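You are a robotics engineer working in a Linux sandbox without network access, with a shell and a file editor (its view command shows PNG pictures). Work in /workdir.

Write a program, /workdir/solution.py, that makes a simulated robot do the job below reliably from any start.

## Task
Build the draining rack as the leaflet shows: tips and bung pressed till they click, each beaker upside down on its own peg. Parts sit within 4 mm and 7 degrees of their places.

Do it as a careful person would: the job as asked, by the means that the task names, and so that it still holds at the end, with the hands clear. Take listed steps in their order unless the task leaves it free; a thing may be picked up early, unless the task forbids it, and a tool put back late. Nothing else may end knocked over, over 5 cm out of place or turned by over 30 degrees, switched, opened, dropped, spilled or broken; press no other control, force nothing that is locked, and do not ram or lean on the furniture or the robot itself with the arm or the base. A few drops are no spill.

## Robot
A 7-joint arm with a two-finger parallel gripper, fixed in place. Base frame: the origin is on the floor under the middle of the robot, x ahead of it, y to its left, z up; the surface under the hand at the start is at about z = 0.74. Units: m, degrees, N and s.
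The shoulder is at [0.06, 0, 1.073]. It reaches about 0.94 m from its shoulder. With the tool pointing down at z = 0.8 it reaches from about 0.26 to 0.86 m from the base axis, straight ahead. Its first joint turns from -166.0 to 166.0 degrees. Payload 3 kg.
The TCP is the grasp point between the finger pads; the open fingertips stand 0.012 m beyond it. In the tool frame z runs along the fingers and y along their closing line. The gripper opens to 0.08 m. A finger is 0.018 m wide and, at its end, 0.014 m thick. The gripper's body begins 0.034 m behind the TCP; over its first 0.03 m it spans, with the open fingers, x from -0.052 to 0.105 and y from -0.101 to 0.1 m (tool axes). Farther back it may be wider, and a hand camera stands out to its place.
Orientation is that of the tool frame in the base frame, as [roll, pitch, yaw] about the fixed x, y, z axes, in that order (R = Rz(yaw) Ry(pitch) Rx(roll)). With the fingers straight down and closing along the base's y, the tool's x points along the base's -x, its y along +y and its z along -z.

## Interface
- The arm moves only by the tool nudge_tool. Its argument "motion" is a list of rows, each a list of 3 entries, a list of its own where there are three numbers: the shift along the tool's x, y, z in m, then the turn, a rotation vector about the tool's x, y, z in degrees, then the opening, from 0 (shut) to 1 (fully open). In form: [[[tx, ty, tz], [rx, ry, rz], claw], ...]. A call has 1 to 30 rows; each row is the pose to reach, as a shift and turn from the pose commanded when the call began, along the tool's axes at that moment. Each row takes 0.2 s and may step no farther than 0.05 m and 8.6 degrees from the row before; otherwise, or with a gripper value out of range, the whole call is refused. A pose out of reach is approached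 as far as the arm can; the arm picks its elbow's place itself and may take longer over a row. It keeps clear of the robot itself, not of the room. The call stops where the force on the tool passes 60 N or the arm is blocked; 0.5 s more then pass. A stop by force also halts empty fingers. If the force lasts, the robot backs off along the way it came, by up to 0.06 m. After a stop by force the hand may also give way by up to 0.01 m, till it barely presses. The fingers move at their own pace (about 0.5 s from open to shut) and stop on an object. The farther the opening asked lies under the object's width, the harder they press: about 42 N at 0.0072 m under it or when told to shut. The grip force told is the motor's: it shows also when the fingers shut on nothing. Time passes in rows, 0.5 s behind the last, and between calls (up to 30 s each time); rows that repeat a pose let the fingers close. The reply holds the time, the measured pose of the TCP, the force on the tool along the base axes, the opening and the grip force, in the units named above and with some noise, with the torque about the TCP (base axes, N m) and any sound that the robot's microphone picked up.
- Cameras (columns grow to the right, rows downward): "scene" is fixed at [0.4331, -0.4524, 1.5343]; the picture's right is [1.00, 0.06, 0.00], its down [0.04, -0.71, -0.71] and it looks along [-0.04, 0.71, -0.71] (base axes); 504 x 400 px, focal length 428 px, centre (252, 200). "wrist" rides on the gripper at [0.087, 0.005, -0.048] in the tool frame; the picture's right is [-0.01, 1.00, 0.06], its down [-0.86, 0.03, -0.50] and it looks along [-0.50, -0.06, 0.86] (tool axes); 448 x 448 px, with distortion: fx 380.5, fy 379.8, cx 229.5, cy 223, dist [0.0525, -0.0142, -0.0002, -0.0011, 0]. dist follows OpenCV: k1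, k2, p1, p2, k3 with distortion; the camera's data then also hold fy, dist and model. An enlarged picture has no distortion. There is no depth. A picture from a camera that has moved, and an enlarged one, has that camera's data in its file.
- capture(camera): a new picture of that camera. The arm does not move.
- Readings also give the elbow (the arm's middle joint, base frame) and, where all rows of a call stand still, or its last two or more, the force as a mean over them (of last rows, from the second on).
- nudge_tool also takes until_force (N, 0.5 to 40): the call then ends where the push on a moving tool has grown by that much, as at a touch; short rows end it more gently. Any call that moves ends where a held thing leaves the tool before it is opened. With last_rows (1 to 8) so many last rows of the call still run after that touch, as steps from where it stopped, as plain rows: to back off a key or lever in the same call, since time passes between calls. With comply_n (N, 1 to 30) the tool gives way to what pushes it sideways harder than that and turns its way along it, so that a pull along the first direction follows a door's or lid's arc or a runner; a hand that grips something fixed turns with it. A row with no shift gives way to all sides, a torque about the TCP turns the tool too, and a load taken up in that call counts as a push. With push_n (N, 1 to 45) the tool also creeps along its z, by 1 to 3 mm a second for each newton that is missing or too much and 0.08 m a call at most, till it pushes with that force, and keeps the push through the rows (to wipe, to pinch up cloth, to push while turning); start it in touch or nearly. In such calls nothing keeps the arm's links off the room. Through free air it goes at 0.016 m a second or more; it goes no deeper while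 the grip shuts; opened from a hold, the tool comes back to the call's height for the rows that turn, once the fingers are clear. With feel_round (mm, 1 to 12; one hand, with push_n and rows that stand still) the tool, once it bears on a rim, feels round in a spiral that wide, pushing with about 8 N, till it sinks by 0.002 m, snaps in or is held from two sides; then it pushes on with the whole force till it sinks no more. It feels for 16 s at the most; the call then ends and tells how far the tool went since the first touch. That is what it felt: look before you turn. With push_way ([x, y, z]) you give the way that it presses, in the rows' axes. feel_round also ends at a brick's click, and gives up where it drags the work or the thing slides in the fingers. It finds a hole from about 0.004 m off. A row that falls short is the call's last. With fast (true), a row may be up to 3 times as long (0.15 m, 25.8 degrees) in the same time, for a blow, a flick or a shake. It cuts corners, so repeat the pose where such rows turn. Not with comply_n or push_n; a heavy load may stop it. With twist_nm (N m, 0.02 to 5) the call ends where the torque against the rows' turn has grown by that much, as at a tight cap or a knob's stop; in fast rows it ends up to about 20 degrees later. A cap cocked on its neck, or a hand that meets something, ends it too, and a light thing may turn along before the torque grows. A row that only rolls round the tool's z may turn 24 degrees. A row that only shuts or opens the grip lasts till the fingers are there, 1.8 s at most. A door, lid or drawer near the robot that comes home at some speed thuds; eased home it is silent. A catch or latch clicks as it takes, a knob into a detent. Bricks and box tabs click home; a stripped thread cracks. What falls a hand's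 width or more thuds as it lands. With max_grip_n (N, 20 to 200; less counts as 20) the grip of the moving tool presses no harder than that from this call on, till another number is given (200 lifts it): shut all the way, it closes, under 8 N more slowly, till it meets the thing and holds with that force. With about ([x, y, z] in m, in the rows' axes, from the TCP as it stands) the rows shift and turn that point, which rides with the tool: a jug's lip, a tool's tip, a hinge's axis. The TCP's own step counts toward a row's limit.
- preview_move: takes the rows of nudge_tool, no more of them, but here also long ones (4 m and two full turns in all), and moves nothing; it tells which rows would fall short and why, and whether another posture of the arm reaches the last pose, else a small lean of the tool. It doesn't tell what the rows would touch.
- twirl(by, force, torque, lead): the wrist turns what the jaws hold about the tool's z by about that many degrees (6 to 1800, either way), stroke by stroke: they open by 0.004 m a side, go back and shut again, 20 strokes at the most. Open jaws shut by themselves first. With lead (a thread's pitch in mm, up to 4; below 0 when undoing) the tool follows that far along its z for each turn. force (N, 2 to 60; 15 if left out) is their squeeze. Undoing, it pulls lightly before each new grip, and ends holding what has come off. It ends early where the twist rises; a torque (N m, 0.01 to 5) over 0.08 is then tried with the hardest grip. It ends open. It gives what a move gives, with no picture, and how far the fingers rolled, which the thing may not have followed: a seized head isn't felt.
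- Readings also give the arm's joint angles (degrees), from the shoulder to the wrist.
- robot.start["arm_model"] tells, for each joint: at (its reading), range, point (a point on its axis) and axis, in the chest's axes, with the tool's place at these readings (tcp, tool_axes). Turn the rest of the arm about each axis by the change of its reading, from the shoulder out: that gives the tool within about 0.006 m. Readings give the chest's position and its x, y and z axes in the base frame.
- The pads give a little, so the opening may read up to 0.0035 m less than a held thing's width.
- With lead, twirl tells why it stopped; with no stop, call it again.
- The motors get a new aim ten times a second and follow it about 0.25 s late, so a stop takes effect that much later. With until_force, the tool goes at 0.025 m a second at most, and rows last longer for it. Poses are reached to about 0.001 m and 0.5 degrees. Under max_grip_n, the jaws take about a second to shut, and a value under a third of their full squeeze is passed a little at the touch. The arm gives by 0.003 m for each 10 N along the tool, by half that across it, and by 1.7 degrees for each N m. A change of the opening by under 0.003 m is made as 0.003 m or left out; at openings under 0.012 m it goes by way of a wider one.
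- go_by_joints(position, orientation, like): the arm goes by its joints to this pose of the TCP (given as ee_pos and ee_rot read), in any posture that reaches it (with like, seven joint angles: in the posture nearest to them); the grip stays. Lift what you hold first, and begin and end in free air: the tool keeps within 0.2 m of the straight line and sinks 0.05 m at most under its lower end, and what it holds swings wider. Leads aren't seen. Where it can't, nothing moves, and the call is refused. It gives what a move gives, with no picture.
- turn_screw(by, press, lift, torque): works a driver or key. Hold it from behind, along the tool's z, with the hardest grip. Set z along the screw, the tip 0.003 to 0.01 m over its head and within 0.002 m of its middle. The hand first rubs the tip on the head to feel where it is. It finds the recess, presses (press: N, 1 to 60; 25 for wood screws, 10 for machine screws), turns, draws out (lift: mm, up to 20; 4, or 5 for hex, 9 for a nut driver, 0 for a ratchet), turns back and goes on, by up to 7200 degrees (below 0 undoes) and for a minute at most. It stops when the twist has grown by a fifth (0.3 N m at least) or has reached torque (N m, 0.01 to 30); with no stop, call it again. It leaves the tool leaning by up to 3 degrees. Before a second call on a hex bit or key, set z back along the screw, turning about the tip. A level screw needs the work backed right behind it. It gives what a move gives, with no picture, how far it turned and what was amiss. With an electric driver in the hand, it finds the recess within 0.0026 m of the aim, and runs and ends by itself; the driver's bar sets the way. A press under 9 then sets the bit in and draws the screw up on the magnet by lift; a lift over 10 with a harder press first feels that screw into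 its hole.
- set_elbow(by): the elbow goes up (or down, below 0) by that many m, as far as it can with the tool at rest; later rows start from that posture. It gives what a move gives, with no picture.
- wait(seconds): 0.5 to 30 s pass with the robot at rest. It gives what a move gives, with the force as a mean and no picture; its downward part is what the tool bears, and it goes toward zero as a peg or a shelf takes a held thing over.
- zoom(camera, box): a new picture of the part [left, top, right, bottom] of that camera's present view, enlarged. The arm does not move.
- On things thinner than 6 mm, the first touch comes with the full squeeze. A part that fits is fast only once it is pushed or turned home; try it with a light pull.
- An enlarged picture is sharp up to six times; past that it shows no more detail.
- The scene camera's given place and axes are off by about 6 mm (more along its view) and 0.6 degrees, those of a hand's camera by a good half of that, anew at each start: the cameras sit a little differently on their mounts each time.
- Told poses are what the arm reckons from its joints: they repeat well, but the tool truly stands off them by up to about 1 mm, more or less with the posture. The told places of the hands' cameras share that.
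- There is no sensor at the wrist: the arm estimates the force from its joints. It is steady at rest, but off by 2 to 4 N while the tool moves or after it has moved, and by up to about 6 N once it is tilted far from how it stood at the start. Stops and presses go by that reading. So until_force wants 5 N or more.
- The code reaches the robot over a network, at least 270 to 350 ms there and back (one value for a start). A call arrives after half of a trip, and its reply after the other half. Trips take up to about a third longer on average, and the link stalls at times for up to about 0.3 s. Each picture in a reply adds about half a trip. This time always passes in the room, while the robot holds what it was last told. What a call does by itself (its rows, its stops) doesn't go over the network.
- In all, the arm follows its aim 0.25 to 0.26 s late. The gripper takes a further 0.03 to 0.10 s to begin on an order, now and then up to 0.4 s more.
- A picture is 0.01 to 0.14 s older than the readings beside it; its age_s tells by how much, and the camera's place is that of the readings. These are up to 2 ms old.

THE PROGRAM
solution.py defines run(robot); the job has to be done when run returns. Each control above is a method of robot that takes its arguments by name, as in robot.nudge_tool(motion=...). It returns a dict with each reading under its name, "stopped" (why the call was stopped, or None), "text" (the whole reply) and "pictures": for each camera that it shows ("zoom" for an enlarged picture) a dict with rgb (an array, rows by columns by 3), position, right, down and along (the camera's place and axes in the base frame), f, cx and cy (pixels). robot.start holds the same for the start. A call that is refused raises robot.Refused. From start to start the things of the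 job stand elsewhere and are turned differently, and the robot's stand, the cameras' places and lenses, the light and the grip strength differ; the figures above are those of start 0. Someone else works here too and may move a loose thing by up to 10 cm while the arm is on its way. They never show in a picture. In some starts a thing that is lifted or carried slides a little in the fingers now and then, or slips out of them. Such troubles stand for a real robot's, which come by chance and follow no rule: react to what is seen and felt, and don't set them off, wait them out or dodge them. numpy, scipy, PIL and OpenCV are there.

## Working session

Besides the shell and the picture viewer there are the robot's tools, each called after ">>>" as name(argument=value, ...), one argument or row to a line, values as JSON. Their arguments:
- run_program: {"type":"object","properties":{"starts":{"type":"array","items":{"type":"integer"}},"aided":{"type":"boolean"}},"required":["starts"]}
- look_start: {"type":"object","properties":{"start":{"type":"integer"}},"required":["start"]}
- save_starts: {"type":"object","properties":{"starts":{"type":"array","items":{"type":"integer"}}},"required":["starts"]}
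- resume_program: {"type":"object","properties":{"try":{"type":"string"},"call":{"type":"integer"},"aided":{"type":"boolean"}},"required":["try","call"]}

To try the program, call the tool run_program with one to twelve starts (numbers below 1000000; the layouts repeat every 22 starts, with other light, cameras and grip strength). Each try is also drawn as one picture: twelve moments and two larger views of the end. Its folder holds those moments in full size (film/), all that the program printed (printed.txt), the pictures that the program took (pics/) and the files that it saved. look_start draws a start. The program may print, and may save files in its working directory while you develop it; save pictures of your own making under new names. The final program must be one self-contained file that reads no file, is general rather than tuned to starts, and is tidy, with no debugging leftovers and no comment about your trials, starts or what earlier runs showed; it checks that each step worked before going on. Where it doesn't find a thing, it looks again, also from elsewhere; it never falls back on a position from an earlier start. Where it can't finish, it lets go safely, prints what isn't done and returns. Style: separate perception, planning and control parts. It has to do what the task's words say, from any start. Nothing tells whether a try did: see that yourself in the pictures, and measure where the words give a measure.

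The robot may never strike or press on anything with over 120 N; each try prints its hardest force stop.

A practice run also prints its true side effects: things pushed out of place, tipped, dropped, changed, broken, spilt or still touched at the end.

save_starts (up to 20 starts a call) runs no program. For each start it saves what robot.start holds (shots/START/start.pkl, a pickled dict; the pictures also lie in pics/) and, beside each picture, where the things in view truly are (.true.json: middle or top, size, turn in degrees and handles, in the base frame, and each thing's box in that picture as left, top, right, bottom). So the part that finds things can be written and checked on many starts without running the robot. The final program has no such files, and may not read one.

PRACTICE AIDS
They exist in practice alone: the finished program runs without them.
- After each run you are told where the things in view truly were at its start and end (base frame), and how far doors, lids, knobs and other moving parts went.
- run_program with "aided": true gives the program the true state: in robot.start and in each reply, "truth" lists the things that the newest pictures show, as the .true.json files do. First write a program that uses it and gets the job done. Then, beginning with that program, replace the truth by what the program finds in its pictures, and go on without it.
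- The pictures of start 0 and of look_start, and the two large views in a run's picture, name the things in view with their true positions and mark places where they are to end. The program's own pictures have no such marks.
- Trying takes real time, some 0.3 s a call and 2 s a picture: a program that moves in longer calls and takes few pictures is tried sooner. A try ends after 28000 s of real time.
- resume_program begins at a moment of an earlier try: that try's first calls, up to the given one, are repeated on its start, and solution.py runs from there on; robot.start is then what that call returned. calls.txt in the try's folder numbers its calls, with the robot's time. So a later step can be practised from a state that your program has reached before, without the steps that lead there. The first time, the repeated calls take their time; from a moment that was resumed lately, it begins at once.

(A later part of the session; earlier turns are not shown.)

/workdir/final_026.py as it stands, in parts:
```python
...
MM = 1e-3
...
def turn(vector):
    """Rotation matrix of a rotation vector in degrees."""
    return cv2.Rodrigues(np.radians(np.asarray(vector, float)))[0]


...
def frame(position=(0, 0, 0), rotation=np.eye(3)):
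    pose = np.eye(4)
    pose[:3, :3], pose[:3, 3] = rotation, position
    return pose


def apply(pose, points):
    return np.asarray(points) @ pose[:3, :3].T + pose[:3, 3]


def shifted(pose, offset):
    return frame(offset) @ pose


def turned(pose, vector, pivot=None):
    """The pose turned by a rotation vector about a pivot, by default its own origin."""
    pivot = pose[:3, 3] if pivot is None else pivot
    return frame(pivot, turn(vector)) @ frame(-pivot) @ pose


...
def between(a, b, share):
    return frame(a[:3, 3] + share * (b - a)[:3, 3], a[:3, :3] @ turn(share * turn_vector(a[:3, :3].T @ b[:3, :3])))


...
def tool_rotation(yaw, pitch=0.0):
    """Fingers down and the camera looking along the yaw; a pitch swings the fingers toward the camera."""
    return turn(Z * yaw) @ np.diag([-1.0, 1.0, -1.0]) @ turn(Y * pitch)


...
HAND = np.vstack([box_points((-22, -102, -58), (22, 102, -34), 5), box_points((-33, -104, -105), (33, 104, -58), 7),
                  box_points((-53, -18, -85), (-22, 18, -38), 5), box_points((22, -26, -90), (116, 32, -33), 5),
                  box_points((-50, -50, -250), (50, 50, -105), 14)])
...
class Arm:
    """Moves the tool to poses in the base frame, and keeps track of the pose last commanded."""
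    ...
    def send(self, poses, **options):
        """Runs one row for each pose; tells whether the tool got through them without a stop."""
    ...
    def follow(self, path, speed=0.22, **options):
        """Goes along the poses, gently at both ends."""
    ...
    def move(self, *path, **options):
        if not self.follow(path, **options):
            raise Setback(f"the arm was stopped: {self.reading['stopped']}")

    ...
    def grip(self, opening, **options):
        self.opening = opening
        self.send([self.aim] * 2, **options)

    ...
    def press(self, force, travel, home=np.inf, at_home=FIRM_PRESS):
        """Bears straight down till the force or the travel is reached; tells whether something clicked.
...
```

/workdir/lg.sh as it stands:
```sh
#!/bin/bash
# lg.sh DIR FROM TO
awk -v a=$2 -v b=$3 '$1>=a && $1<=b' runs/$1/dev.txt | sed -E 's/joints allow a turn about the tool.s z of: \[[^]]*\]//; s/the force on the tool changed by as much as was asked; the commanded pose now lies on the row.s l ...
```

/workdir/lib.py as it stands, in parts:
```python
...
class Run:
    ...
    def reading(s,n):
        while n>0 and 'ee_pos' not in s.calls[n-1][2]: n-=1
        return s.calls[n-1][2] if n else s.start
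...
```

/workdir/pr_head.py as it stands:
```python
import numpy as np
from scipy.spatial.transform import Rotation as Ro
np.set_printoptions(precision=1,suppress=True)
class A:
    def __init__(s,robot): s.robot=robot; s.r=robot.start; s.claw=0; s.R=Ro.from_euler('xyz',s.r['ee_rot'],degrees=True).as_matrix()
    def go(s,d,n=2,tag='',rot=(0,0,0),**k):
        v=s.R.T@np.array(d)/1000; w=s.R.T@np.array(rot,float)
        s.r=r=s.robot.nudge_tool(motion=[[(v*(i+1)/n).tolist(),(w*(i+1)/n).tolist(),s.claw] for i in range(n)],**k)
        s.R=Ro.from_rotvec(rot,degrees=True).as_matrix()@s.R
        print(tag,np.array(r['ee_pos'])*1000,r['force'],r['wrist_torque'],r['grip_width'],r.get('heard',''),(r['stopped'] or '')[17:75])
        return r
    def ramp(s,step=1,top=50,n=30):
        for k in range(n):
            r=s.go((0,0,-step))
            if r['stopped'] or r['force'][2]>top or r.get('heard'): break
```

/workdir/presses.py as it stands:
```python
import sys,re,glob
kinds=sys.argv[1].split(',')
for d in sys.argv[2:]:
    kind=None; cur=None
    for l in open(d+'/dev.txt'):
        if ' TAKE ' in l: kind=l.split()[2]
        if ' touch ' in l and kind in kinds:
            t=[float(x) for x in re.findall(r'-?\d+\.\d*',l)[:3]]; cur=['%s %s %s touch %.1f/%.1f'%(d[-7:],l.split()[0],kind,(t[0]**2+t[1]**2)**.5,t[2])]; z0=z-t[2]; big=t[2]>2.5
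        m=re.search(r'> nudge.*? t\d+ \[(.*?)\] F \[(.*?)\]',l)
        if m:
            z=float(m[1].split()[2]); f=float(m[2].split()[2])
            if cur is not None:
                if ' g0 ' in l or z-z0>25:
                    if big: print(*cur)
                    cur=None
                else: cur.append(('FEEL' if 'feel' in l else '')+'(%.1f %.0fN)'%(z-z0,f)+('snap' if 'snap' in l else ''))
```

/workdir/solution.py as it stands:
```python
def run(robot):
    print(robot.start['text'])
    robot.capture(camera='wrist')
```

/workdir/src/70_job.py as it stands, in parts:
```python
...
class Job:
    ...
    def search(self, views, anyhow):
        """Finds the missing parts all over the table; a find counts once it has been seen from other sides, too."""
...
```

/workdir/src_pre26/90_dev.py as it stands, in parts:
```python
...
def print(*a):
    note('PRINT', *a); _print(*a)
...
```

```bash
cd /workdir && cat > tops.py <<'E'
import sys,re,glob
for d in sys.argv[1:]:
    try: L=open(d+'/dev.txt').read().splitlines()
    except: continue
    kind=None
    for i,l in enumerate(L):
        if ' TAKE ' in l: kind=l.split()[2]
        if 'TOP PRESS' in l:
            out=[]
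            g=[re.search(r' g(\d+) ',x)[1] for x in L[i-25:i] if '> nudge' in x]
            for x in L[i+1:i+22]:
                m=re.search(r'> nudge.*? t\d+ \[(.*?)\] F \[(.*?)\]',x)
                if 'SEATED' in x: break
                if m: out.append((float(m[1].split()[2]),float(m[2].split()[2]),'snap' if 'snap' in x else '',(re.search(r'limit at (\d+)',x) or [0,''])[1]))
            z=out[2][0]
            print(d[5:],kind,'g',max(map(int,g)),l.split('PRESS')[1],*['(%.1f %.0f%s %s)'%(a-z,b,c,e) for a,b,c,e in out[2:-2][:10] if a-z<5])
E
python3 tops.py runs/0*; grep -h "passed its limit" runs/*/dev.txt | grep -o "limit at [0-9]*" | sort | uniq -c; python3 presses.py bung runs/025* runs/020* | cut -c1-190
```

```text
013_start2 peg g 62  (np.float64(0.0001961236704683112), np.float64(0.009008012677054207), np.float64(0.20748362884379007)) False (0.0 3 ) (-0.1 12 ) (-0.3 22 ) (-1.6 30 ) (-5.6 33 ) (-9.2 37 ) (-9.2 49 ) (-9.2 52 ) (-9.1 5 )
013_start2 peg g 62  (np.float64(0.0002235583585268024), np.float64(0.00928738242428609), np.float64(0.24157513205558528)) False (0.0 4 ) (-0.1 14 ) (0.0 24 ) (-1.3 32 ) (-7.0 35 ) (-8.8 42 ) (-8.9 52 ) (-8.9 3 )
013_start7 tip g 38  (np.float64(0.00025474981601984834), np.float64(0.005180210619489652), np.float64(2.168113259701813)) True (0.0 2 ) (0.0 14 ) (-0.3 24 ) (-0.5 38 ) (-0.7 51 ) (-0.8 55 ) (-0.1 4 )
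014_start26 bung g 22  [0.5 1.1 1.1] False (0.0 -0 ) (-15.1 2 ) (-15.3 15 ) (-15.4 31 ) (-16.3 38snap ) (-16.2 3 )
014_start29 bung g 38  [0.2 0.8 0.3] False (0.0 0 ) (-1.4 14 ) (-2.3 35snap ) (-2.2 7 )
020_start44 bung g 24  [0.6 1.  0.5] False (0.0 2 ) (-0.1 16 ) (-1.3 25snap ) (-1.2 2 )
020_start45 bung g 33  [0.3 3.9 1.2] False (0.0 3 ) (0.0 14 ) (-1.3 25 ) (-4.4 -0snap 61) (-4.7 0 )
020_start51 bung g 34  [0.4 0.5 0.5] False (0.0 -1 ) (-0.4 16 ) (-1.3 30snap ) (-1.2 2 )
020_start52 bung g 37  [0.4 0.6 0.4] False (0.0 1 ) (-0.1 16 ) (-0.2 29 ) (-0.3 38 ) (-1.5 49snap ) (-1.3 3 )
020_start55 bung g 45  [0.1 3.3 0.9] False (0.0 4 ) (0.3 13 ) (0.1 23 ) (-0.7 29 ) (-4.3 28snap ) (-4.3 2 )
023_start0 bung g 42  [0.1 0.7 0.5] False (0.0 4 ) (-0.1 15 ) (-0.2 29 ) (-0.3 37 ) (-1.4 43snap ) (-1.2 4 )
023_start10 bung g 66  [0.3 0.7 0.4] False (0.0 1 ) (-0.2 16 ) (-0.4 29 ) (-1.5 36snap ) (-1.4 3 )
023_start2 peg g 62  [0.3 8.8 0.3] False (0.0 1 ) (-0.2 13 ) (-0.4 25 ) (-1.6 31 ) (-4.5 33 ) (-8.9 34 ) (-8.9 42 ) (-9.0 50 ) (-8.7 6 )
023_start2 tip g 63  [0.1 2.1 0.4] True (0.0 3 ) (-0.2 13 ) (-0.3 24 ) (-0.5 30 ) (-2.0 36 ) (-2.4 44 ) (-2.5 50 ) (-2.5 53 ) (-1.9 4 )
023_start3 bung g 69  [0.5 1.6 2.8] False (0.0 0 ) (-0.2 14 ) (-0.3 27 ) (-0.4 36 ) (-0.5 45 ) (-0.5 52 ) (-0.1 2 )
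023_start3 bung g 68  [0.1 2.  3.1] False (0.0 0 ) (-0.1 14 ) (-0.7 26 ) (-0.6 36 ) (-0.7 44 ) (-0.7 53 ) (-0.1 4 )
023_start3 bung g 46  [1.4 2.  3.9] False (0.0 1 ) (-0.4 14 ) (-0.5 25 ) (-0.6 34 ) (-0.8 44 ) (-0.9 56 ) (-0.1 3 )
023_start3 bung g 52  [0.6 1.9 5.9] False (0.0 2 ) (-0.3 14 ) (-0.4 27 ) (-0.5 38 ) (-0.5 46 ) (-0.5 52 ) (0.1 2 )
023_start5 hoop g 47  [2.2 5.2 2.1] False (0.0 1 ) (-0.2 13 ) (-0.3 25 ) (-0.4 34 ) (-0.5 41 ) (-0.5 50 ) (-0.5 51 ) (-0.3 4 )
023_start5 tip g 47  [0.6 8.5 4.9] False (0.0 4 ) (-0.8 12 ) (-1.6 20 ) (-3.1 26 ) (-3.6 31 ) (-6.7 6snap 60) (-6.7 5 )
023_start6 tip g 66  [0.1 8.8 0.3] False (0.0 3 ) (-1.9 11 ) (-4.1 16 ) (-7.7 2snap 60) (-7.7 2 )
023_start7 peg g 37  [ 0.1 10.   0.2] False (0.0 0 ) (-1.9 9 ) (-7.0 10 ) (-9.9 17 ) (-9.9 28 ) (-9.9 36 ) (-10.0 44 ) (-10.0 50 ) (-9.9 54 ) (-9.7 0 )
023_start9 bung g 27  [0.4 0.5 0.5] False (0.0 3 ) (-0.2 16 ) (-0.3 31 ) (-1.4 38snap ) (-1.3 5 )
024_start11 bung g 68  [3.2 1.  1.3] False (0.0 1 ) (0.1 12 ) (0.0 23 ) (0.0 30 ) (0.0 37 ) (0.0 44 ) (-0.1 50 ) (-0.1 52 ) (0.2 1 )
024_start11 peg g 67  [0.2 9.5 0.2] False (0.0 0 ) (-3.2 7 ) (-3.9 17 ) (-3.9 30 ) (-4.0 38 ) (-4.1 45 ) (-4.1 52 ) (-3.6 0 )
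024_start12 bung g 0  [1.9 7.3 0.8] False (0.0 2 ) (-0.1 15 ) (-2.3 2 60) (-2.1 1 )
024_start12 bung g 47  [0.9 3.5 2.9] False (0.0 3 ) (-0.9 12 ) (-4.5 19snap ) (-4.6 26 ) (-4.4 2 )
024_start14 bung g 24  [0.5 0.5 0.2] False (0.0 0snap ) (-0.9 14 ) (-0.9 30 ) (-0.7 -0 )
024_start14 hoop g 24  [ 0.5 -5.   0.9] False (0.0 0 ) (-0.1 11 ) (-0.3 21 ) (-0.4 28 ) (-0.2 35 ) (-0.3 42 ) (-0.4 49 ) (-0.3 53 ) (-0.1 0 )
024_start24 bung g 49  [1.1 7.5 0.6] False (0.0 -1 ) (-2.6 9 ) (-6.5 -0snap 60) (-6.5 -3 )
024_start24 peg g 49  [0.3 7.8 0.3] False (0.0 0 ) (-0.2 10 ) (-0.2 23 ) (-2.2 28 ) (-6.0 28 ) (-8.0 34 ) (-8.1 45 ) (-8.1 52 ) (-7.2 -3 60)
024_start25 bung g 28  [0.  3.8 0.7] False (0.0 2 ) (0.0 16 ) (-1.3 27 ) (-4.6 30snap ) (-4.5 2 )
024_start28 bung g 30  [0.  0.5 0.3] False (0.0 27 ) (0.1 25 ) (0.2 16 ) (-1.0 38snap ) (-0.9 1 )
024_start29 bung g 38  [0.2 0.9 0.3] False (0.0 6 ) (-0.1 18 ) (-0.2 34 ) (-1.3 44snap ) (-1.2 1 )
024_start30 bung g 40  [0.4 1.  0.5] False (0.0 4 ) (-0.2 16 ) (-1.2 29snap ) (-1.1 5 )
025_start15 bung g 42  [0.3 0.2 0.8] False (0.0 0 ) (-0.2 18 ) (-1.2 29snap ) (-1.1 1 )
025_start18 bung g 46  [0.2 0.6 0.6] False (0.0 2 ) (-0.2 15 ) (-1.3 28snap ) (-1.2 4 )
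025_start38 peg g 23  [0.2 5.4 0.2] False (0.0 2 ) (0.2 12 ) (0.1 23 ) (-1.5 28 ) (-5.1 28 ) (-5.8 36 ) (-5.8 44 ) (-5.8 51 ) (-5.5 1 )
025_start40 bung g 34  [0.4 0.7 0.9] False (0.0 2 ) (-0.1 14 ) (-0.1 27 ) (-0.2 34 ) (-0.3 43 ) (-1.2 47snap ) (-1.1 1 )
025_start41 bung g 25  [0.6 3.8 1.3] False (0.0 1 ) (-0.2 13 ) (-4.6 16snap ) (-4.6 28 ) (-4.5 2 )
      1 limit at 110
     13 limit at 60
      2 limit at 61
      2 limit at 62
      1 limit at 63
      2 limit at 65
      1 limit at 66
      1 limit at 68
      2 limit at 72
      2 limit at 75
start16 87 bung touch 0.3/7.4 (5.4 15N) (3.9 24N) (2.0 32N) (-2.4 33N)snap (-2.4 4N)
start17 100 bung touch 1.0/6.0 (5.4 14N) (4.9 25N) (3.6 32N) (-2.3 28N)snap (-2.3 0N)
start19 84 bung touch 1.8/6.7 (5.6 14N) (-0.4 13N)snap (-0.4 18N) (-0.4 1N)
start38 90 bung touch 0.5/4.7 (4.3 12N) (-0.5 17N)snap (-0.5 -3N)
start39 102 bung touch 1.0/4.9 (4.7 14N) (2.0 19N) (-0.6 28N)snap (-0.6 2N)
start41 122 bung touch 0.9/5.8 (4.4 12N) (0.4 20N) (0.5 3N)
start46 98 bung touch 1.0/6.6 (5.1 15N) (2.3 26N) (-1.4 25N)snap (-1.5 3N)
start45 99 bung touch 0.6/6.4 (4.8 13N) (3.4 20N) (3.5 3N)
start48 85 bung touch 0.3/5.3 (0.8 2N) (-0.5 15N)snap (-0.5 1N)
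start49 133 bung touch 0.6/6.6 FEEL(6.5 9N) (6.4 13N) (6.4 8N) (17.2 -1N)
start55 86 bung touch 1.4/6.2 (4.8 9N) (4.1 20N) (3.1 23N) (2.8 26N) (3.1 3N)
start56 87 bung touch 1.5/6.4 (3.7 9N) (-0.5 15N)snap (-0.5 24N) (-0.4 3N)
```

```bash
cd /workdir && grep -B4 "limit at 110" runs/*/dev.txt | cut -c1-220; grep -B3 -h "limit at 7[0-9]" runs/*/dev.txt | cut -c1-170; cat pr_head.py > solution.py && cat >> solution.py <<'E'
def run(robot):
    print(robot.start['text'][:200])
    a=A(robot); a.claw=0
    a.ramp(1,50,20)
    print(a.r['text'][-200:])
E
```

```text
runs/014_start29/dev.txt- 87   > nudge 7 {'until_force': 7} t222 [417.5  45.5 788.8] F [ 0.6 -0.1  1.4] w18.6 g37 j3 -25 stopped in row 6: TOUCH
runs/014_start29/dev.txt- 87 touch [0.2 0.1 0.9] [-0.  -0.   0.2]
runs/014_start29/dev.txt- 88   > nudge 3  t223 [417.8  45.5 788.4] F [-4.3 -2.8 18.1] w18.6 g37 j3 -24
runs/014_start29/dev.txt- 89   > nudge 3  t225 [417.9  45.6 787.9] F [-6.4 -3.6 33.1] w18.6 g37 j3 -24
runs/014_start29/dev.txt: 90   > nudge 3  t226 [418.2  46.3 786.1] F [-2.5 -2.8 -0.9] w18.8 g37 j3 -24 stopped in row 3: the force on the tool passed its limit at 110 N (the readings are from after the stop)
426 hand tip w 18.0 | [-0.   0.1 -0. ] [ 0.   0.2 -0. ] q 0.77 | [ 0.1  0.1 -0.1] [0.  0.3 0. ] q 0.78 | [ 1.1  0.1 -0.5] [0.  2.7 0. ] q 0.89
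426 rack [-0.2  3.5  2. ] [-0.  -0.   0.1] q 0.73 s 0.52
426 peg [-0.1  0.7  0. ] [-0.3  0.6  0. ] q 0.19
427   > nudge 2  t757 [509.6  80.3 864.5] F [-0.3 -1.2  7.1] w18.9 g37 j3 10 stopped in row 2: the force on the tool passed its limit at 75 N (the readings are from after
427 PRINT tip 4: the arm was stopped: stopped in row 2: the force on the tool passed its limit at 75 N (the readings are from after the stop); the commanded pose is now t
--
580   > nudge 3  t1306 [374.7 537.4 885.4] F [-1.8  0.6 19. ] w19.1 g66 j3 1
581   > nudge 3  t1307 [374.8 538.2 884.1] F [-2.2 -0.4 26.4] w19.1 g66 j3 1
582   > nudge 3  t1309 [374.4 537.6 883.2] F [-1.4 -0.9 33.9] w19.1 g66 j3 1
583   > nudge 3  t1310 [374.2 536.9 879.6] F [-0.1 -0.6  2.2] w19.1 g66 j3 1 heard: snap stopped in row 3: the force on the tool passed its limit at 72 N (the readings ar
--
570   > nudge 3  t1342 [511.9 457.2 862.5] F [-0.2 -1.4 25.2] w18.8 g46 j3 7
571   > nudge 3  t1343 [512.3 457.3 861.8] F [-1.4 -2.5 31.9] w18.8 g47 j3 7
572   > nudge 3  t1345 [512.3 457.1 861.3] F [-0.9 -1.6 37. ] w18.8 g46 j3 7
573   > nudge 3  t1346 [512.2 457.2 857.8] F [-0.9 -2.8  5.8] w18.8 g47 j3 7 heard: snap stopped in row 2: the force on the tool passed its limit at 72 N (the readings ar
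```

>>> resume_program(
  try="026_start43",
  call=101,
)

```text
start 43: the program ran to its end; ended at 266 s after 16 calls; force stops 1, the hardest at 60 N; side effects: rack bung is still touched; picture: runs/029_start43/film.png
truly, at the start (base frame, m): rack base middle [0.425, 0.37, 0.754], turned -58.0 degrees; plate hoop middle [0.558, 0.211, 0.786], turned -47.0 degrees; plate hoop middle [0.59, 0.176, 0.786], turned -47.0 degrees; plate hoop middle [0.623, 0.141, 0.786], turned -47.0 degrees; cup peg middle [0.625, 0.257, 0.791], turned -47.0 degrees; blue beaker middle [0.304, 0.671, 0.775], turned 148.0 degrees; cup peg middle [0.677, 0.195, 0.79], turned -90.0 degrees; yellow beaker middle [0.246, 0.616, 0.775], turned 49.0 degrees; cup peg middle [0.7, 0.154, 0.79], turned -39.0 degrees; green beaker middle [0.21, 0.698, 0.775], turned 83.0 degrees; cup peg middle [0.74, 0.132, 0.791], turned -47.0 degrees; red beaker middle [0.352, 0.623, 0.775], turned -43.0 degrees; chopstick pot middle [0.278, 0.733, 0.781], turned -122.0 degrees; pot insert middle [0.676, 0.083, 0.791], turned -47.0 degrees; sponge dish middle [0.5, 0.118, 0.754], turned 120.0 degrees; dish grate middle [0.621, 0.038, 0.76], turned 47.0 degrees
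truly, at the end (base frame, m): rack base middle [0.425, 0.37, 0.754], turned -57.0 degrees; cup peg middle [0.625, 0.257, 0.791], turned -47.0 degrees; blue beaker middle [0.304, 0.671, 0.775], turned 148.0 degrees; cup peg middle [0.677, 0.195, 0.79], turned -90.0 degrees; yellow beaker middle [0.246, 0.616, 0.775], turned 49.0 degrees; cup peg middle [0.7, 0.154, 0.79], turned -39.0 degrees; green beaker middle [0.21, 0.698, 0.775], turned 83.0 degrees; cup peg middle [0.74, 0.132, 0.791], turned -47.0 degrees; red beaker middle [0.352, 0.623, 0.775], turned -43.0 degrees; chopstick pot middle [0.278, 0.733, 0.781], turned -122.0 degrees; sponge dish middle [0.429, 0.285, 0.765], turned 123.0 degrees; peg tip middle [0.007, 0.629, 0.746], turned 55.0 degrees; peg tip middle [0.183, 0.634, 0.749], turned -14.0 degrees; peg tip middle [0.199, 0.516, 0.749], turned 10.0 degrees; peg tip middle [0.142, 0.478, 0.746], turned 19.0 degrees; drain bung middle [0.463, 0.233, 0.766], turned -110.0 degrees
time_s: 245.9
ee_pos: [0.4626, 0.2335, 0.7943]
ee_rot: [-179.9, 0.1, 120.1]
force: [-2.9, -1.5, -0.7]
wrist_torque: [0.12, -0.23, 0.27]
grip_width: 0.0
finger_force: 26.3
joint angles: [34.6, 19.7, -3
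 [462.6 233.5 794.3] [-2.9, -1.5, 0.8] [0.09, -0.18, 0.25] 0.0  
 [462.7 233.5 794.3] [-3.8, -2.0, 3.3] [0.08, -0.19, 0.25] 0.0  
 [462.7 233.5 794.3] [-4.7, -2.4, 6.1] [0.05, -0.2, 0.26] 0.0  
 [462.7 233.5 794.3] [-5.4, -2.8, 8.4] [0.03, -0.2, 0.26] 0.0  
 [462.8 233.5 794.3] [-6.2, -3.3, 10.8] [0.01, -0.15, 0.25] 0.0  
 [462.9 233.5 794.2] [-5.2, -5.2, 13.4] [-0.01, -0.13, 0.27] 0.0  
 [462.9 233.5 794.2] [-6.0, -5.6, 15.6] [-0.05, -0.12, 0.26] 0.0  
 [462.9 233.5 794.2] [-6.6, -6.1, 18.3] [-0.05, -0.09, 0.27] 0.0  
 [463.  233.5 794.1] [-7.2, -6.6, 20.9] [-0.04, -0.09, 0.29] 0.0  
 [463.1 233.5 793.8] [-7.8, -6.8, 22.7] [-0.06, -0.05, 0.28] 0.0  
 [463.4 233.8 793.6] [-9.0, -7.6, 26.0] [-0.06, -0.01, 0.27] 0.0  
 [463.4 233.8 793.6] [-8.8, -7.3, 25.5] [-0.08, -0.03, 0.29] 0.0  
 [463.5 233.9 793.4] [-9.4, -7.8, 28.1] [-0.09, 0.01, 0.27] 0.0  
 [463.2 233.7 793.1] [-9.4, -6.6, 30.0] [-0.11, -0.05, 0.25] 0.0  
 [463.2 233.6 793. ] [-9.9, -6.9, 32.7] [-0.16, 0.0, 0.24] 0.0  
 [463.2 233.8 789.5] [-1.6, 0.2, -1.1] [0.01, -0.17, 0.09] 0.0 snap  the force on the tool passed its limit at 60 N (the readi
0]]
heard: snap
stops so far: 1, the hardest at 60 N
stopped in row 2: the force on the tool passed its limit at 60 N (the readings are from after the stop); the commanded pose is now the measured one
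```

```bash
cd /workdir && grep -l "limit at 72" runs/*/dev.txt; for r in 023_start10 023_start5 024_start12; do grep -n "SEATED bung" runs/$r/dev.txt | head -2; done; n=$(grep "TOP PRESS" runs/023_start10/dev.txt | head -1 | awk '{print $1}'); ./lg.sh 023_start10 $((n-12)) $((n+10)) | cut -c1-150
```

```text
runs/023_start10/dev.txt
runs/023_start5/dev.txt
221:190 SEATED bung 0 True q 0.81 [ 0.2 -0.5  0.7] tilt 0.6
162:136 SEATED bung 0 True q 0.64 [ 0.3 -0.4  0.6] tilt 0.6
225:198 SEATED bung 0 False q 0.64 [0.9 3.3 3.1] tilt 3.1
253:222 SEATED bung 0 True q 0.64 [ 0.2 -0.7  0.8] tilt 0.8
166 > nudge 13 t394 [443.9 339.4 813.3] F [0.7 1.1 0.9] w20.1 g66 j3 12
167 hand bung 0 w 20.1 r 0.76 | [0. 0. -0.] [-0. 0. 0.] q 0.71 | [0.1 0. -0.1] [-0. 0. 0.] q 0.71 | [0. 0. -0.] [-0. 0. 0.] q 0.71
167 rack [0.1 0. 0.1] [0. -0. 0.] q 0.78 s 0.15
168 > nudge 1 t396 [443.7 339.2 809.9] F [0.1 -0.1 1. ] w20.1 g66 j3 12
169 > nudge 7 {'until_force': 7} t398 [444.5 339.7 792.8] F [1.6 -0.1 -1. ] w20.1 g66 j3 11 stopped in row 6: TOUCH
169 touch [0.6 0.2 0.9] [0.1 0.2 0.2]
170 > nudge 3 t399 [444.6 339.8 792.5] F [-2.1 -3.4 13.1] w20.1 g66 j3 11
171 > nudge 3 t401 [444.6 339.7 792.3] F [-5.2 -3.1 25. ] w20.1 g66 j3 11
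172 > nudge 3 t402 [444.6 339.7 792.6] F [1.2 -0.5 1.7] w20.1 g66 j3 11
172 pressed [0.7 0.2 0.7] [0.1 0.1 0.2] False
173 > nudge 2 t404 [444.6 339.4 791.8] F [1.7 -0.2 -1.4] w30.1 g0 j3 11
174 > nudge 6 t406 [443.6 339.1 841.3] F [-0.4 1.6 -0.5] w30.1 g0 j3 14
176 > nudge 3 t408 [444.2 339.3 901.5] F [0.7 0.7 -1.3] w30.1 g0 j3 17
177 > go_by 0 t411 [383.5 297.1 931.5] F [-0.1 1.1 0.8] w30.1 g0 j3 0
178 rack [0.1 -0. -0.1] [0. -0. -0.] q 0.73 s 0.74
178 update bung True 2 [-0.2 -0.1 -0.1] [-0.4 -0.4 -0.3] q 0.84 z 19.0 tilt 0.4
178 TOP PRESS [0.3 0.7 0.4] False
179 > nudge 2 t414 [383.5 297. 931.6] F [-0.8 1. 0.7] w0.0 g49 j3 0
180 > nudge 13 t417 [444.8 339.3 818.2] F [0. 0.8 0.3] w0.0 g49 j3 6
181 > nudge 9 {'until_force': 7} t419 [445. 339.7 804.4] F [0.3 -0.4 1.3] w0.0 g50 j3 6 stopped in row 6: TOUCH
182 > nudge 3 t421 [445.1 339.8 804.2] F [-3.5 -3.8 15.7] w0.0 g49 j3 6
183 > nudge 3 t422 [445. 339.8 804. ] F [-5.4 -5.7 28.7] w0.0 g48 j3 6
184 > nudge 3 t424 [444.7 339.5 802.9] F [-7.5 -8.2 36.2] w0.0 g49 j3 6 heard: snap
185 > nudge 3 t425 [444.7 339.5 803. ] F [0.2 -1.1 2.9] w0.0 g49 j3 6
186 > nudge 5 t427 [444. 339.4 842.9] F [-0.7 1.2 0.1] w0.0 g49 j3 7
187 > nudge 2 t428 [444.1 339.5 842.8] F [-0.6 1.3 -0.1] w30.0 g0 j3 7
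```

```bash
cd /workdir && python3 - <<'E'
import re,glob,collections
R=collections.defaultdict(list)
for d in sorted(glob.glob('runs/0*/dev.txt')):
    kind=None;s=int(d.split('start')[1].split('/')[0]);out=[]
    for l in open(d):
        if ' TAKE ' in l: kind=l.split()[2]
        if ' touch ' in l and kind in('bung','tip'):
            t=[float(x) for x in re.findall(r'-?\d+\.\d*',l)[:3]]
            out.append(('B' if kind=='bung' else '')+'%.0f'%t[2])
    R[s].append(' '.join(out[:5]))
for s in sorted(R,key=lambda s:(s%22,s)): print(s%22,s,' | '.join(R[s]))
E
```

```text
0 0  | B0 13 9 -4 -5 | B1 3 2 1
0 44 B0 6 6 5 4
1 1 B6 B7 B6 B7 B7 | B7 5 5 4 3 | B6 6 5 4
1 23 B6 7 7 7 7 | B22 B20 B20 B20 B15
1 45 B6 6 7 6 6
2 2 B7 B7 B6 B7 B7 | B6 | B7 4 4 3
2 24 B6 7 6 4 6 | 7 6 7 7
2 46 B7 7 8 8 7
3 3 B2 3 3 3 | B4 2 2 8 | B3 B3 4 2
3 25 B6 7 7 7 7 | B6 8 7
3 47 
4 4 B1 8 8 8 9 | B-0 7 7
4 26 B0 7 7 7 | 7 7 7
4 48 B5 6 6 4 4
5 5 B3 7 9 10 15 | B2 8 8 7 | B4 7 7
5 27 B0 2 6 4 6 | -1 4
5 49 B7 B7 B7 B7 | B7 7 6 7
6 6 B1 9 7 10 | 7 6 6
6 28  | B0 6 5 5
6 50 B-1 7 7 7 6
7 7 B-1 6 7 10 | B4 7 6 5 7
7 29 B1 4 6 3 3 | B0 2 6 2 4
7 51 B0 7 7 7 7
8 8  | 6 7
8 30 B1 6 | B1 6 2 5 6
8 52 B1 8 7 7 5
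9 9 B6 8 8 8 8 | 6 7 6
9 31 B-0 6 6 5 5
9 53 B0 7 6 4 5
10 10  | B1 7 7 7
10 32 B1 2 2 -1 -0
11 11 B-2 B-0 5 9 9
11 33 B6 6 6 5 7
11 55 B6 -1 -0 0 -1
12 12 -1 2 4
12 34 
12 56 B6 7 7 8 8
13 13 B-1 8 6
13 35 B0 6 6 5 5
14 14 B1 7 7 7 5
14 36 B-0 3 3 -0 4
15 15 B1 7 7 7 5
15 37 B-1 8 5 6 5
16 16 B7 2 1 3 3
16 38 B5 7 7 7 7
17 17 B6 2 4 4 4
17 39 B5 7 7 7 7
18 18 B-0 7 7 7 8
18 40 B0 2 4 4 6
19 19 B7 6 6 7 7
19 41 B6 6 6 8 6
```

```bash
cd /workdir && ./lg.sh 025_start17 99 107 | cut -c1-150; ./lg.sh 025_start16 86 94 | cut -c1-150; cat > pr2.py <<'E'
import re
def quiet(a,d,n=2,rot=(0,0,0),**k):
    v=a.R.T@np.array(d,float)/1000; w=a.R.T@np.array(rot,float)
    a.r=r=a.robot.nudge_tool(motion=[[(v*(i+1)/n).tolist(),(w*(i+1)/n).tolist(),a.claw] for i in range(n)],**k)
    a.R=Ro.from_rotvec(rot,degrees=True).as_matrix()@a.R
    return r
def brief(r,z0):
    m=re.search(r'limit at (\d+)',r['stopped'] or '')
    return '(%.1f %.0f%s%s)'%(r['ee_pos'][2]*1000-z0,r['force'][2],' '+r['heard'] if r.get('heard') else '',' STOP'+m[1] if m else '')
E
cat pr_head.py pr2.py > solution.py; cat >> solution.py <<'E'
def run(robot):
    a=A(robot); a.claw=0; z0=robot.start['ee_pos'][2]*1000
    for cycle in range(2):
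        o=[]
        for k in range(16):
            r=quiet(a,(0,0,1.5)); o.append(brief(r,z0))
            if r['ee_pos'][2]*1000-z0>7: break
        print('pull',*o); robot.capture(camera='wrist'); o=[]
        for k in range(24):
            r=quiet(a,(0,0,-1.5)); o.append(brief(r,z0))
            if r.get('heard') or r['stopped'] or r['force'][2]>45: break
        print('push',*o)
E
```

```text
 99 > nudge 1 t238 [423.5 460. 795.2] F [-0.6 -0.2 1.3] w19.6 g50 j3 22
100 > nudge 7 {'until_force': 7} t240 [423.4 460.9 783.7] F [-0.9 0.4 3.7] w19.6 g51 j3 22 stopped in row 6: TOUCH
100 touch [0.5 0.9 6. ] [0.1 0. -0.2]
101 > nudge 3 t241 [423.2 460.5 783.1] F [-4.2 -3.2 14.5] w19.6 g51 j3 22
102 > nudge 3 t243 [423. 460.3 782.6] F [-6.4 -5.4 25.4] w19.6 g51 j3 21
103 > nudge 3 t244 [423. 460.2 781.3] F [-8.5 -9.9 32.1] w19.6 g51 j3 21
104 > nudge 3 t246 [422.6 460.3 775.4] F [-6.1 -4.2 28.4] w19.6 g51 j3 21 heard: snap
105 > nudge 3 t247 [422.6 460.3 775.4] F [1. 5. 0.3] w19.6 g51 j3 21
105 pressed [-0.3 0.3 -2.3] [0.1 0. -0.2] True
106 > nudge 2 t248 [422.4 459. 774.8] F [-0.6 0.7 0.8] w29.6 g0 j3 21
107 > nudge 6 t250 [422.5 459.5 823.2] F [-0.1 0.4 -1.4] w29.6 g0 j3 24
 86 > nudge 1 t228 [491.5 6.7 807.3] F [-0.5 -1. 0.6] w19.9 g35 j3 -20
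 87 > nudge 7 {'until_force': 7} t230 [492.2 6.8 797.5] F [0.1 0.4 2. ] w19.9 g35 j3 -19 stopped in row 5: TOUCH
 87 touch [0.3 0.1 7.4] [0.1 -0. -0.1]
 88 > nudge 3 t231 [492.3 6.5 795.5] F [-1.3 -1.3 14.8] w19.9 g35 j3 -18
 89 > nudge 3 t233 [492. 6.1 794. ] F [-3.9 0. 24.2] w19.9 g35 j3 -18
 90 > nudge 3 t234 [492.1 6.2 792.1] F [-6.9 -2.5 32.1] w19.9 g35 j3 -18
 91 > nudge 3 t236 [492. 6.2 787.7] F [-6.6 -4.5 32.6] w20.0 g35 j3 -17 heard: snap
 92 > nudge 3 t237 [492. 6.2 787.7] F [0.8 -0.9 4.2] w20.0 g35 j3 -17
 92 pressed [0.1 -0.5 -2.4] [0.1 -0.1 -0.3] True
 93 > nudge 2 t238 [491.7 6.2 787.2] F [-0.2 0.4 0.6] w30.0 g0 j3 -17
 94 > nudge 6 t240 [491.1 5.9 835.9] F [-0.6 0. -0.1] w30.0 g0 j3 -25
```

>>> resume_program(
  try="025_start17",
  call=105,
)

```text
start 17: the program ran to its end; ended at 322 s after 64 calls; force stops 0; side effects: rack bung is still touched; picture: runs/030_start17/film.png
truly, at the start (base frame, m): rack base middle [0.466, 0.316, 0.751], turned 124.0 degrees; plate hoop middle [0.669, 0.135, 0.786], turned -70.0 degrees; plate hoop middle [0.686, 0.088, 0.786], turned -70.0 degrees; plate hoop middle [0.704, 0.041, 0.786], turned -70.0 degrees; cup peg middle [0.729, 0.154, 0.789], turned -160.0 degrees; red beaker middle [0.433, 0.812, 0.77], turned -6.0 degrees; cup peg middle [0.774, 0.098, 0.79], turned -70.0 degrees; blue beaker middle [0.467, 0.602, 0.774], turned 17.0 degrees; cup peg middle [0.797, 0.069, 0.789], turned 100.0 degrees; yellow beaker middle [0.344, 0.719, 0.774], turned 149.0 degrees; cup peg middle [0.816, -0.016, 0.79], turned -70.0 degrees; green beaker middle [0.292, 0.673, 0.774], turned -169.0 degrees; chopstick pot middle [0.352, 0.594, 0.78], turned 92.0 degrees; pot insert middle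 [0.688, -0.026, 0.791], turned -131.0 degrees; sponge dish middle [0.596, 0.048, 0.751], turned -160.0 degrees; dish grate middle [0.627, -0.077, 0.757], turned -128.0 degrees
truly, at the end (base frame, m): rack base middle [0.467, 0.315, 0.751], turned 124.0 degrees; plate hoop middle [0.668, 0.135, 0.786], turned -70.0 degrees; plate hoop middle [0.686, 0.088, 0.786], turned -70.0 degrees; plate hoop middle [0.704, 0.041, 0.786], turned -70.0 degrees; cup peg middle [0.729, 0.154, 0.789], turned -160.0 degrees; red beaker middle [0.433, 0.812, 0.77], turned -6.0 degrees; cup peg middle [0.774, 0.098, 0.79], turned -70.0 degrees; blue beaker middle [0.467, 0.602, 0.774], turned 17.0 degrees; cup peg middle [0.797, 0.069, 0.789], turned 100.0 degrees; yellow beaker middle [0.344, 0.719, 0.774], turned 149.0 degrees; cup peg middle [0.816, -0.016, 0.79], turned -70.0 degrees; green beaker middle [0.292, 0.673, 0.774], turned -169.0 degrees; chopstick pot middle [0.566, 0.516, 0.776], turned 43.0 degrees; pot insert middle [0.688, -0.026, 0.791], turned -131.0 degrees; sponge dish middle [0.46, 0.405, 0.763], turned -56.0 degrees; dish grate middle [0.627, -0.077, 0.757], turned -128.0 degrees
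pull (0.0 -1) (0.0 -3) (-0.2 -7) (-0.2 -9) (2.5 -12) (5.1 -12) (6.5 -12) (8.0 -13)
push (6.3 -12) (5.0 -11) (3.1 -11) (1.7 -11) (0.4 -10) (0.4 -7) (0.4 -1) (0.4 2) (0.4 7) (0.4 9) (0.4 12) (-0.3 15) (-0.3 19) (-0.3 21) (-0.3 26) (-0.3 28) (-0.3 32) (-0.3 34) (-0.4 39) (-0.6 41) (-0.8 43) (-1.0 47)
pull (-1.0 43) (-1.0 40) (-1.0 36) (-1.0 34) (-1.0 29) (-1.0 27) (-1.0 22) (-1.1 20) (-1.1 15) (-1.1 13) (-1.1 8) (-1.1 6) (-1.0 2) (-1.0 -0) (-1.0 -4) (-1.0 -6)
push (-1.0 -5) (-1.0 -1) (-1.0 2) (-1.0 7) (-1.0 9) (-1.0 14) (-1.0 16) (-1.0 20) (-1.0 23) (-1.1 27) (-1.1 30) (-1.1 35) (-1.1 37) (-1.1 41) (-1.1 44) (-1.1 48)
```

```bash
cd /workdir && cat > pr3.py <<'E'

import re
def brief(r,z0):
    m=re.search(r'limit at (\d+)',r['stopped'] or '')
    return '(%.1f %.0f/%.0f%s%s)'%(r['ee_pos'][2]*1000-z0,r['force'][2],np.hypot(*r['force'][:2]),' '+r['heard'] if r.get('heard') else '',' STOP'+m[1] if m else '')
class Spy:
    def __init__(s,r): s.r=r; s.start=r.start; s.Refused=r.Refused; s.z0=r.start['ee_pos'][2]*1000
    def nudge_tool(s,**k):
        r=s.r.nudge_tool(**k); print(brief(r,s.z0),end=' '); return r
def mkarm(robot):
    a=Arm.__new__(Arm); a.robot=Spy(robot); a.reading=robot.start; a.aim=a.pose; a.opening=0; print('g',robot.start['finger_force'],robot.start['ee_pos']); return a
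E
cat final_026.py pr3.py > solution.py; cat >> solution.py <<'E'
def run(robot):
    a=mkarm(robot); a.press(54,6.3e-3)
E
```

```text
(no output)
```

>>> resume_program(
  try="026_start43",
  call=101,
)

```text
start 43: the program ran to its end; ended at 253 s after 5 calls; force stops 1, the hardest at 115 N; side effects: rack bung is still touched; picture: runs/031_start43/film.png
truly, at the start (base frame, m): rack base middle [0.425, 0.37, 0.754], turned -58.0 degrees; plate hoop middle [0.558, 0.211, 0.786], turned -47.0 degrees; plate hoop middle [0.59, 0.176, 0.786], turned -47.0 degrees; plate hoop middle [0.623, 0.141, 0.786], turned -47.0 degrees; cup peg middle [0.625, 0.257, 0.791], turned -47.0 degrees; blue beaker middle [0.304, 0.671, 0.775], turned 148.0 degrees; cup peg middle [0.677, 0.195, 0.79], turned -90.0 degrees; yellow beaker middle [0.246, 0.616, 0.775], turned 49.0 degrees; cup peg middle [0.7, 0.154, 0.79], turned -39.0 degrees; green beaker middle [0.21, 0.698, 0.775], turned 83.0 degrees; cup peg middle [0.74, 0.132, 0.791], turned -47.0 degrees; red beaker middle [0.352, 0.623, 0.775], turned -43.0 degrees; chopstick pot middle [0.278, 0.733, 0.781], turned -122.0 degrees; pot insert middle [0.676, 0.083, 0.791], turned -47.0 degrees; sponge dish middle [0.5, 0.118, 0.754], turned 120.0 degrees; dish grate middle [0.621, 0.038, 0.76], turned 47.0 degrees
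truly, at the end (base frame, m): rack base middle [0.425, 0.37, 0.754], turned -58.0 degrees; cup peg middle [0.625, 0.257, 0.791], turned -47.0 degrees; blue beaker middle [0.304, 0.671, 0.775], turned 148.0 degrees; cup peg middle [0.677, 0.195, 0.79], turned -90.0 degrees; yellow beaker middle [0.246, 0.616, 0.775], turned 49.0 degrees; cup peg middle [0.7, 0.154, 0.79], turned -39.0 degrees; green beaker middle [0.21, 0.698, 0.775], turned 83.0 degrees; cup peg middle [0.74, 0.132, 0.791], turned -47.0 degrees; red beaker middle [0.352, 0.623, 0.775], turned -43.0 degrees; chopstick pot middle [0.278, 0.733, 0.781], turned -122.0 degrees; sponge dish middle [0.429, 0.285, 0.765], turned 123.0 degrees; peg tip middle [0.007, 0.629, 0.746], turned 55.0 degrees; peg tip middle [0.183, 0.634, 0.749], turned -14.0 degrees; peg tip middle [0.199, 0.516, 0.749], turned 10.0 degrees; peg tip middle [0.142, 0.478, 0.746], turned 19.0 degrees; drain bung middle [0.462, 0.233, 0.766], turned -110.0 degrees
g 26.3 [0.4626, 0.2335, 0.7943]
(-0.1 14/8) (-0.8 25/9) (-1.6 34/11) (-4.1 -0/1 snap STOP115) (-4.4 2/2)
```

```bash
cd /workdir && cat >> pr3.py <<'E'
def ramp(self,step,relieve=1,first=22,n=3):
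    rest=self.pose
    for _ in range(40):
        felt, moved = np.array(self.reading["force"]), (self.pose - rest)[:3, 3]
        if felt[2]>50: break
        relief = relieve*(0.1 * MM * felt - moved) * (1, 1, 0)
        goal = shifted(self.aim, relief - Z * max(step,min(4,0.3*(first-felt[2]))) * MM)
        through = self.send([between(self.aim, goal, (k+1)/n) for k in range(n)])
        if not through or self.clicked: break
        self.aim = goal
E
cat final_026.py pr3.py > solution.py; cat >> solution.py <<'E'
def run(robot):
    a=mkarm(robot); ramp(a,1)
E
```

```text
(no output)
```

>>> resume_program(
  try="026_start43",
  call=101,
)

```text
start 43: the program ran to its end; ended at 262 s after 11 calls; force stops 0; side effects: rack bung is still touched; picture: runs/032_start43/film.png
truly, at the start (base frame, m): rack base middle [0.425, 0.37, 0.754], turned -58.0 degrees; plate hoop middle [0.558, 0.211, 0.786], turned -47.0 degrees; plate hoop middle [0.59, 0.176, 0.786], turned -47.0 degrees; plate hoop middle [0.623, 0.141, 0.786], turned -47.0 degrees; cup peg middle [0.625, 0.257, 0.791], turned -47.0 degrees; blue beaker middle [0.304, 0.671, 0.775], turned 148.0 degrees; cup peg middle [0.677, 0.195, 0.79], turned -90.0 degrees; yellow beaker middle [0.246, 0.616, 0.775], turned 49.0 degrees; cup peg middle [0.7, 0.154, 0.79], turned -39.0 degrees; green beaker middle [0.21, 0.698, 0.775], turned 83.0 degrees; cup peg middle [0.74, 0.132, 0.791], turned -47.0 degrees; red beaker middle [0.352, 0.623, 0.775], turned -43.0 degrees; chopstick pot middle [0.278, 0.733, 0.781], turned -122.0 degrees; pot insert middle [0.676, 0.083, 0.791], turned -47.0 degrees; sponge dish middle [0.5, 0.118, 0.754], turned 120.0 degrees; dish grate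 middle [0.621, 0.038, 0.76], turned 47.0 degrees
truly, at the end (base frame, m): rack base middle [0.425, 0.37, 0.754], turned -58.0 degrees; cup peg middle [0.625, 0.257, 0.791], turned -47.0 degrees; blue beaker middle [0.304, 0.671, 0.775], turned 148.0 degrees; cup peg middle [0.677, 0.195, 0.79], turned -90.0 degrees; yellow beaker middle [0.246, 0.616, 0.775], turned 49.0 degrees; cup peg middle [0.7, 0.154, 0.79], turned -39.0 degrees; green beaker middle [0.21, 0.698, 0.775], turned 83.0 degrees; cup peg middle [0.74, 0.132, 0.791], turned -47.0 degrees; red beaker middle [0.352, 0.623, 0.775], turned -43.0 degrees; chopstick pot middle [0.278, 0.733, 0.781], turned -122.0 degrees; sponge dish middle [0.429, 0.285, 0.765], turned 123.0 degrees; peg tip middle [0.007, 0.629, 0.746], turned 55.0 degrees; peg tip middle [0.183, 0.634, 0.749], turned -14.0 degrees; peg tip middle [0.199, 0.516, 0.749], turned 10.0 degrees; peg tip middle [0.142, 0.478, 0.746], turned 19.0 degrees; drain bung middle [0.462, 0.233, 0.766], turned -110.0 degrees
g 26.3 [0.4626, 0.2335, 0.7943]
(0.0 9/6) (-0.3 18/7) (-0.4 20/7) (-0.5 22/8) (-0.6 24/7) (-0.9 26/7) (-0.9 26/7) (-1.1 28/8) (-1.3 31/9) (-1.4 33/7) (-4.5 27/4 snap)
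```

```bash
cd /workdir && cat final_026.py pr3.py > solution.py; cat >> solution.py <<'E'
def run(robot):
    a=mkarm(robot); a.robot=robot; base=a.pose; contact=apply(base,Z*12*MM)
    for pitch in (0,30,45):
        top=turned(base,-pitch*base[:3,1]*-1,contact)
        a.move(shifted(base,Z*0.03)); a.move(shifted(top,Z*0.03))
        low=apply(top,np.array([[9,0,12],[-9,0,12]])*MM); edge=low[low[:,2].argmin()] if pitch else contact
        top=shifted(top,contact-edge)
        print('pitch',pitch,'hand low',(apply(top,HAND)[:,2].min()-contact[2])*1000)
        a.move(shifted(top,Z*0.01),speed=0.05); a.follow([shifted(top,-Z*0.01)],speed=0.025,until_force=7); top=a.pose
        for v in (30,40,50,60,70,80):
            out=[]
            for k in range(8):
                a.move(shifted(top,Z*0.03),speed=0.08)
                n=4; end=-(8+k*0.23)*MM
                a.move(shifted(top,Z*(end+n*v*0.2*MM)),speed=0.08)
                a.send([shifted(top,Z*(end+(n-1-i)*v*0.2*MM)) for i in range(n)])
                m=re.search(r'limit at (\d+)',a.reading['stopped'] or ''); out.append(int(m[1]) if m else 0)
                a.aim=a.aim if m else shifted(top,Z*end)
            print(v,out,a.reading['force'][2])
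            if max(out)>85: break
        a.move(shifted(top,Z*0.03),speed=0.08)
E
python3 - <<'E'
exec(open('/workdir/final_026.py').read())
base=frame((0.4626,0.2335,0.7943),tool_rotation(-60)); contact=apply(base,Z*12*MM)
for pitch in (30,45):
    top=turned(base,pitch*base[:3,1],contact); print((apply(top,HAND)[:,2].min()-contact[2])*1000)
E
```

```text
16.801270189221952
-2.1213203435597183
```

```bash
cd /workdir && sed -i 's/for pitch in (0,30,45):/for pitch in (0,40):/' solution.py
```

```text
(no output)
```

>>> resume_program(
  try="026_start43",
  call=105,
)

```text
start 43: the program ran to its end; ended at 683 s after 274 calls; force stops 21, the hardest at 130 N; side effects: none; picture: runs/033_start43/film.png
truly, at the start (base frame, m): rack base middle [0.425, 0.37, 0.754], turned -58.0 degrees; plate hoop middle [0.558, 0.211, 0.786], turned -47.0 degrees; plate hoop middle [0.59, 0.176, 0.786], turned -47.0 degrees; plate hoop middle [0.623, 0.141, 0.786], turned -47.0 degrees; cup peg middle [0.625, 0.257, 0.791], turned -47.0 degrees; blue beaker middle [0.304, 0.671, 0.775], turned 148.0 degrees; cup peg middle [0.677, 0.195, 0.79], turned -90.0 degrees; yellow beaker middle [0.246, 0.616, 0.775], turned 49.0 degrees; cup peg middle [0.7, 0.154, 0.79], turned -39.0 degrees; green beaker middle [0.21, 0.698, 0.775], turned 83.0 degrees; cup peg middle [0.74, 0.132, 0.791], turned -47.0 degrees; red beaker middle [0.352, 0.623, 0.775], turned -43.0 degrees; chopstick pot middle [0.278, 0.733, 0.781], turned -122.0 degrees; pot insert middle [0.676, 0.083, 0.791], turned -47.0 degrees; sponge dish middle [0.5, 0.118, 0.754], turned 120.0 degrees; dish grate middle [0.621, 0.038, 0.76], turned 47.0 degrees
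truly, at the end (base frame, m): rack base middle [0.425, 0.37, 0.754], turned -57.0 degrees; plate hoop middle [0.564, 0.204, 0.786], turned -47.0 degrees; cup peg middle [0.625, 0.257, 0.791], turned -47.0 degrees; blue beaker middle [0.304, 0.671, 0.775], turned 148.0 degrees; cup peg middle [0.677, 0.195, 0.79], turned -90.0 degrees; yellow beaker middle [0.246, 0.616, 0.775], turned 49.0 degrees; cup peg middle [0.7, 0.154, 0.79], turned -39.0 degrees; green beaker middle [0.21, 0.698, 0.775], turned 83.0 degrees; cup peg middle [0.74, 0.132, 0.791], turned -47.0 degrees; red beaker middle [0.352, 0.623, 0.775], turned -43.0 degrees; chopstick pot middle [0.278, 0.733, 0.781], turned -122.0 degrees; pot insert middle [0.676, 0.083, 0.791], turned -47.0 degrees; sponge dish middle [0.43, 0.285, 0.765], turned 123.0 degrees; peg tip middle [0.007, 0.629, 0.746], turned 55.0 degrees; peg tip middle [0.183, 0.634, 0.749], turned -14.0 degrees; peg tip middle [0.199, 0.516, 0.749], turned 10.0 degrees
g 0.5 [0.4627, 0.2334, 0.7897]
pitch 0 hand low 44.70644241710675
30 [0, 0, 0, 0, 0, 0, 0, 0] 23.6
40 [0, 0, 0, 0, 0, 60, 0, 0] 22.3
50 [0, 60, 60, 0, 60, 60, 0, 60] -1.6
60 [0, 0, 70, 0, 60, 0, 0, 0] 23.4
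70 [67, 0, 0, 60, 60, 87, 60, 0] 25.0
pitch 40 hand low 10.071581129406205
30 [0, 0, 0, 0, 0, 0, 0, 0] 29.2
40 [0, 0, 0, 0, 0, 0, 0, 0] 26.4
50 [0, 0, 0, 0, 0, 0, 0, 0] 27.0
60 [0, 0, 0, 60, 0, 0, 0, 0] 27.7
70 [60, 0, 0, 60, 60, 60, 60, 0] 28.8
80 [0, 60, 0, 0, 0, 0, 0, 0] 31.8
```

```bash
cd /workdir && cat >> pr3.py <<'E'
def thresh(a,base,top,tag,speeds=(40,50,60,70,80,90,100)):
    a.move(shifted(a.aim,Z*0.02)); a.move(shifted(top,Z*0.04))
    a.move(shifted(top,Z*0.01),speed=0.05); a.follow([shifted(top,-Z*0.012)],speed=0.025,until_force=7); dz=(a.pose-top)[2,3]; top=shifted(top,Z*dz)
    res=[]
    for v in speeds:
        out=[]
        for k in range(12):
            n=4; end=-(7+k*0.17)*MM
            a.move(shifted(top,Z*(end+n*v*0.2*MM)),speed=0.1)
            a.send([shifted(top,Z*(end+(n-1-i)*v*0.2*MM)) for i in range(n)])
            m=re.search(r'limit at (\d+)',a.reading['stopped'] or ''); out.append(int(m[1]) if m else 0)
            a.aim=a.aim if m else shifted(top,Z*end)
        res.append('%d:%d/%d'%(v,np.count_nonzero(out),max(out)))
        if np.count_nonzero(out)>=3 or max(out)>80: break
    print(tag,'dz %.1f'%(dz*1000),*res)
    a.move(shifted(top,Z*0.03),speed=0.08)
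E
cat final_026.py pr3.py > solution.py; cat >> solution.py <<'E'
def run(robot):
    a=mkarm(robot); a.robot=robot; base=a.pose; contact=apply(base,Z*12*MM)
    for pitch,roll,opening,one in ((0,0,0,0),(0,0,80,1),(0,0,30,1),(10,0,0,0),(25,0,0,0),(-20,0,0,0),(0,15,0,0),(10,10,80,1),(25,0,80,1),(35,0,80,1),(35,10,80,1)):
        a.move(shifted(a.aim,Z*0.02)); a.grip(opening*MM)
        top=base@frame(rotation=turn(Y*pitch)@turn(X*roll))
        p=np.array([8*np.sign(pitch),(opening/2+7)*one+(6 if one else 13)*(roll>0),12])*MM
        top=shifted(top,contact-apply(top,p))
        thresh(a,base,top,(pitch,roll,opening))
E
```

```text
(no output)
```

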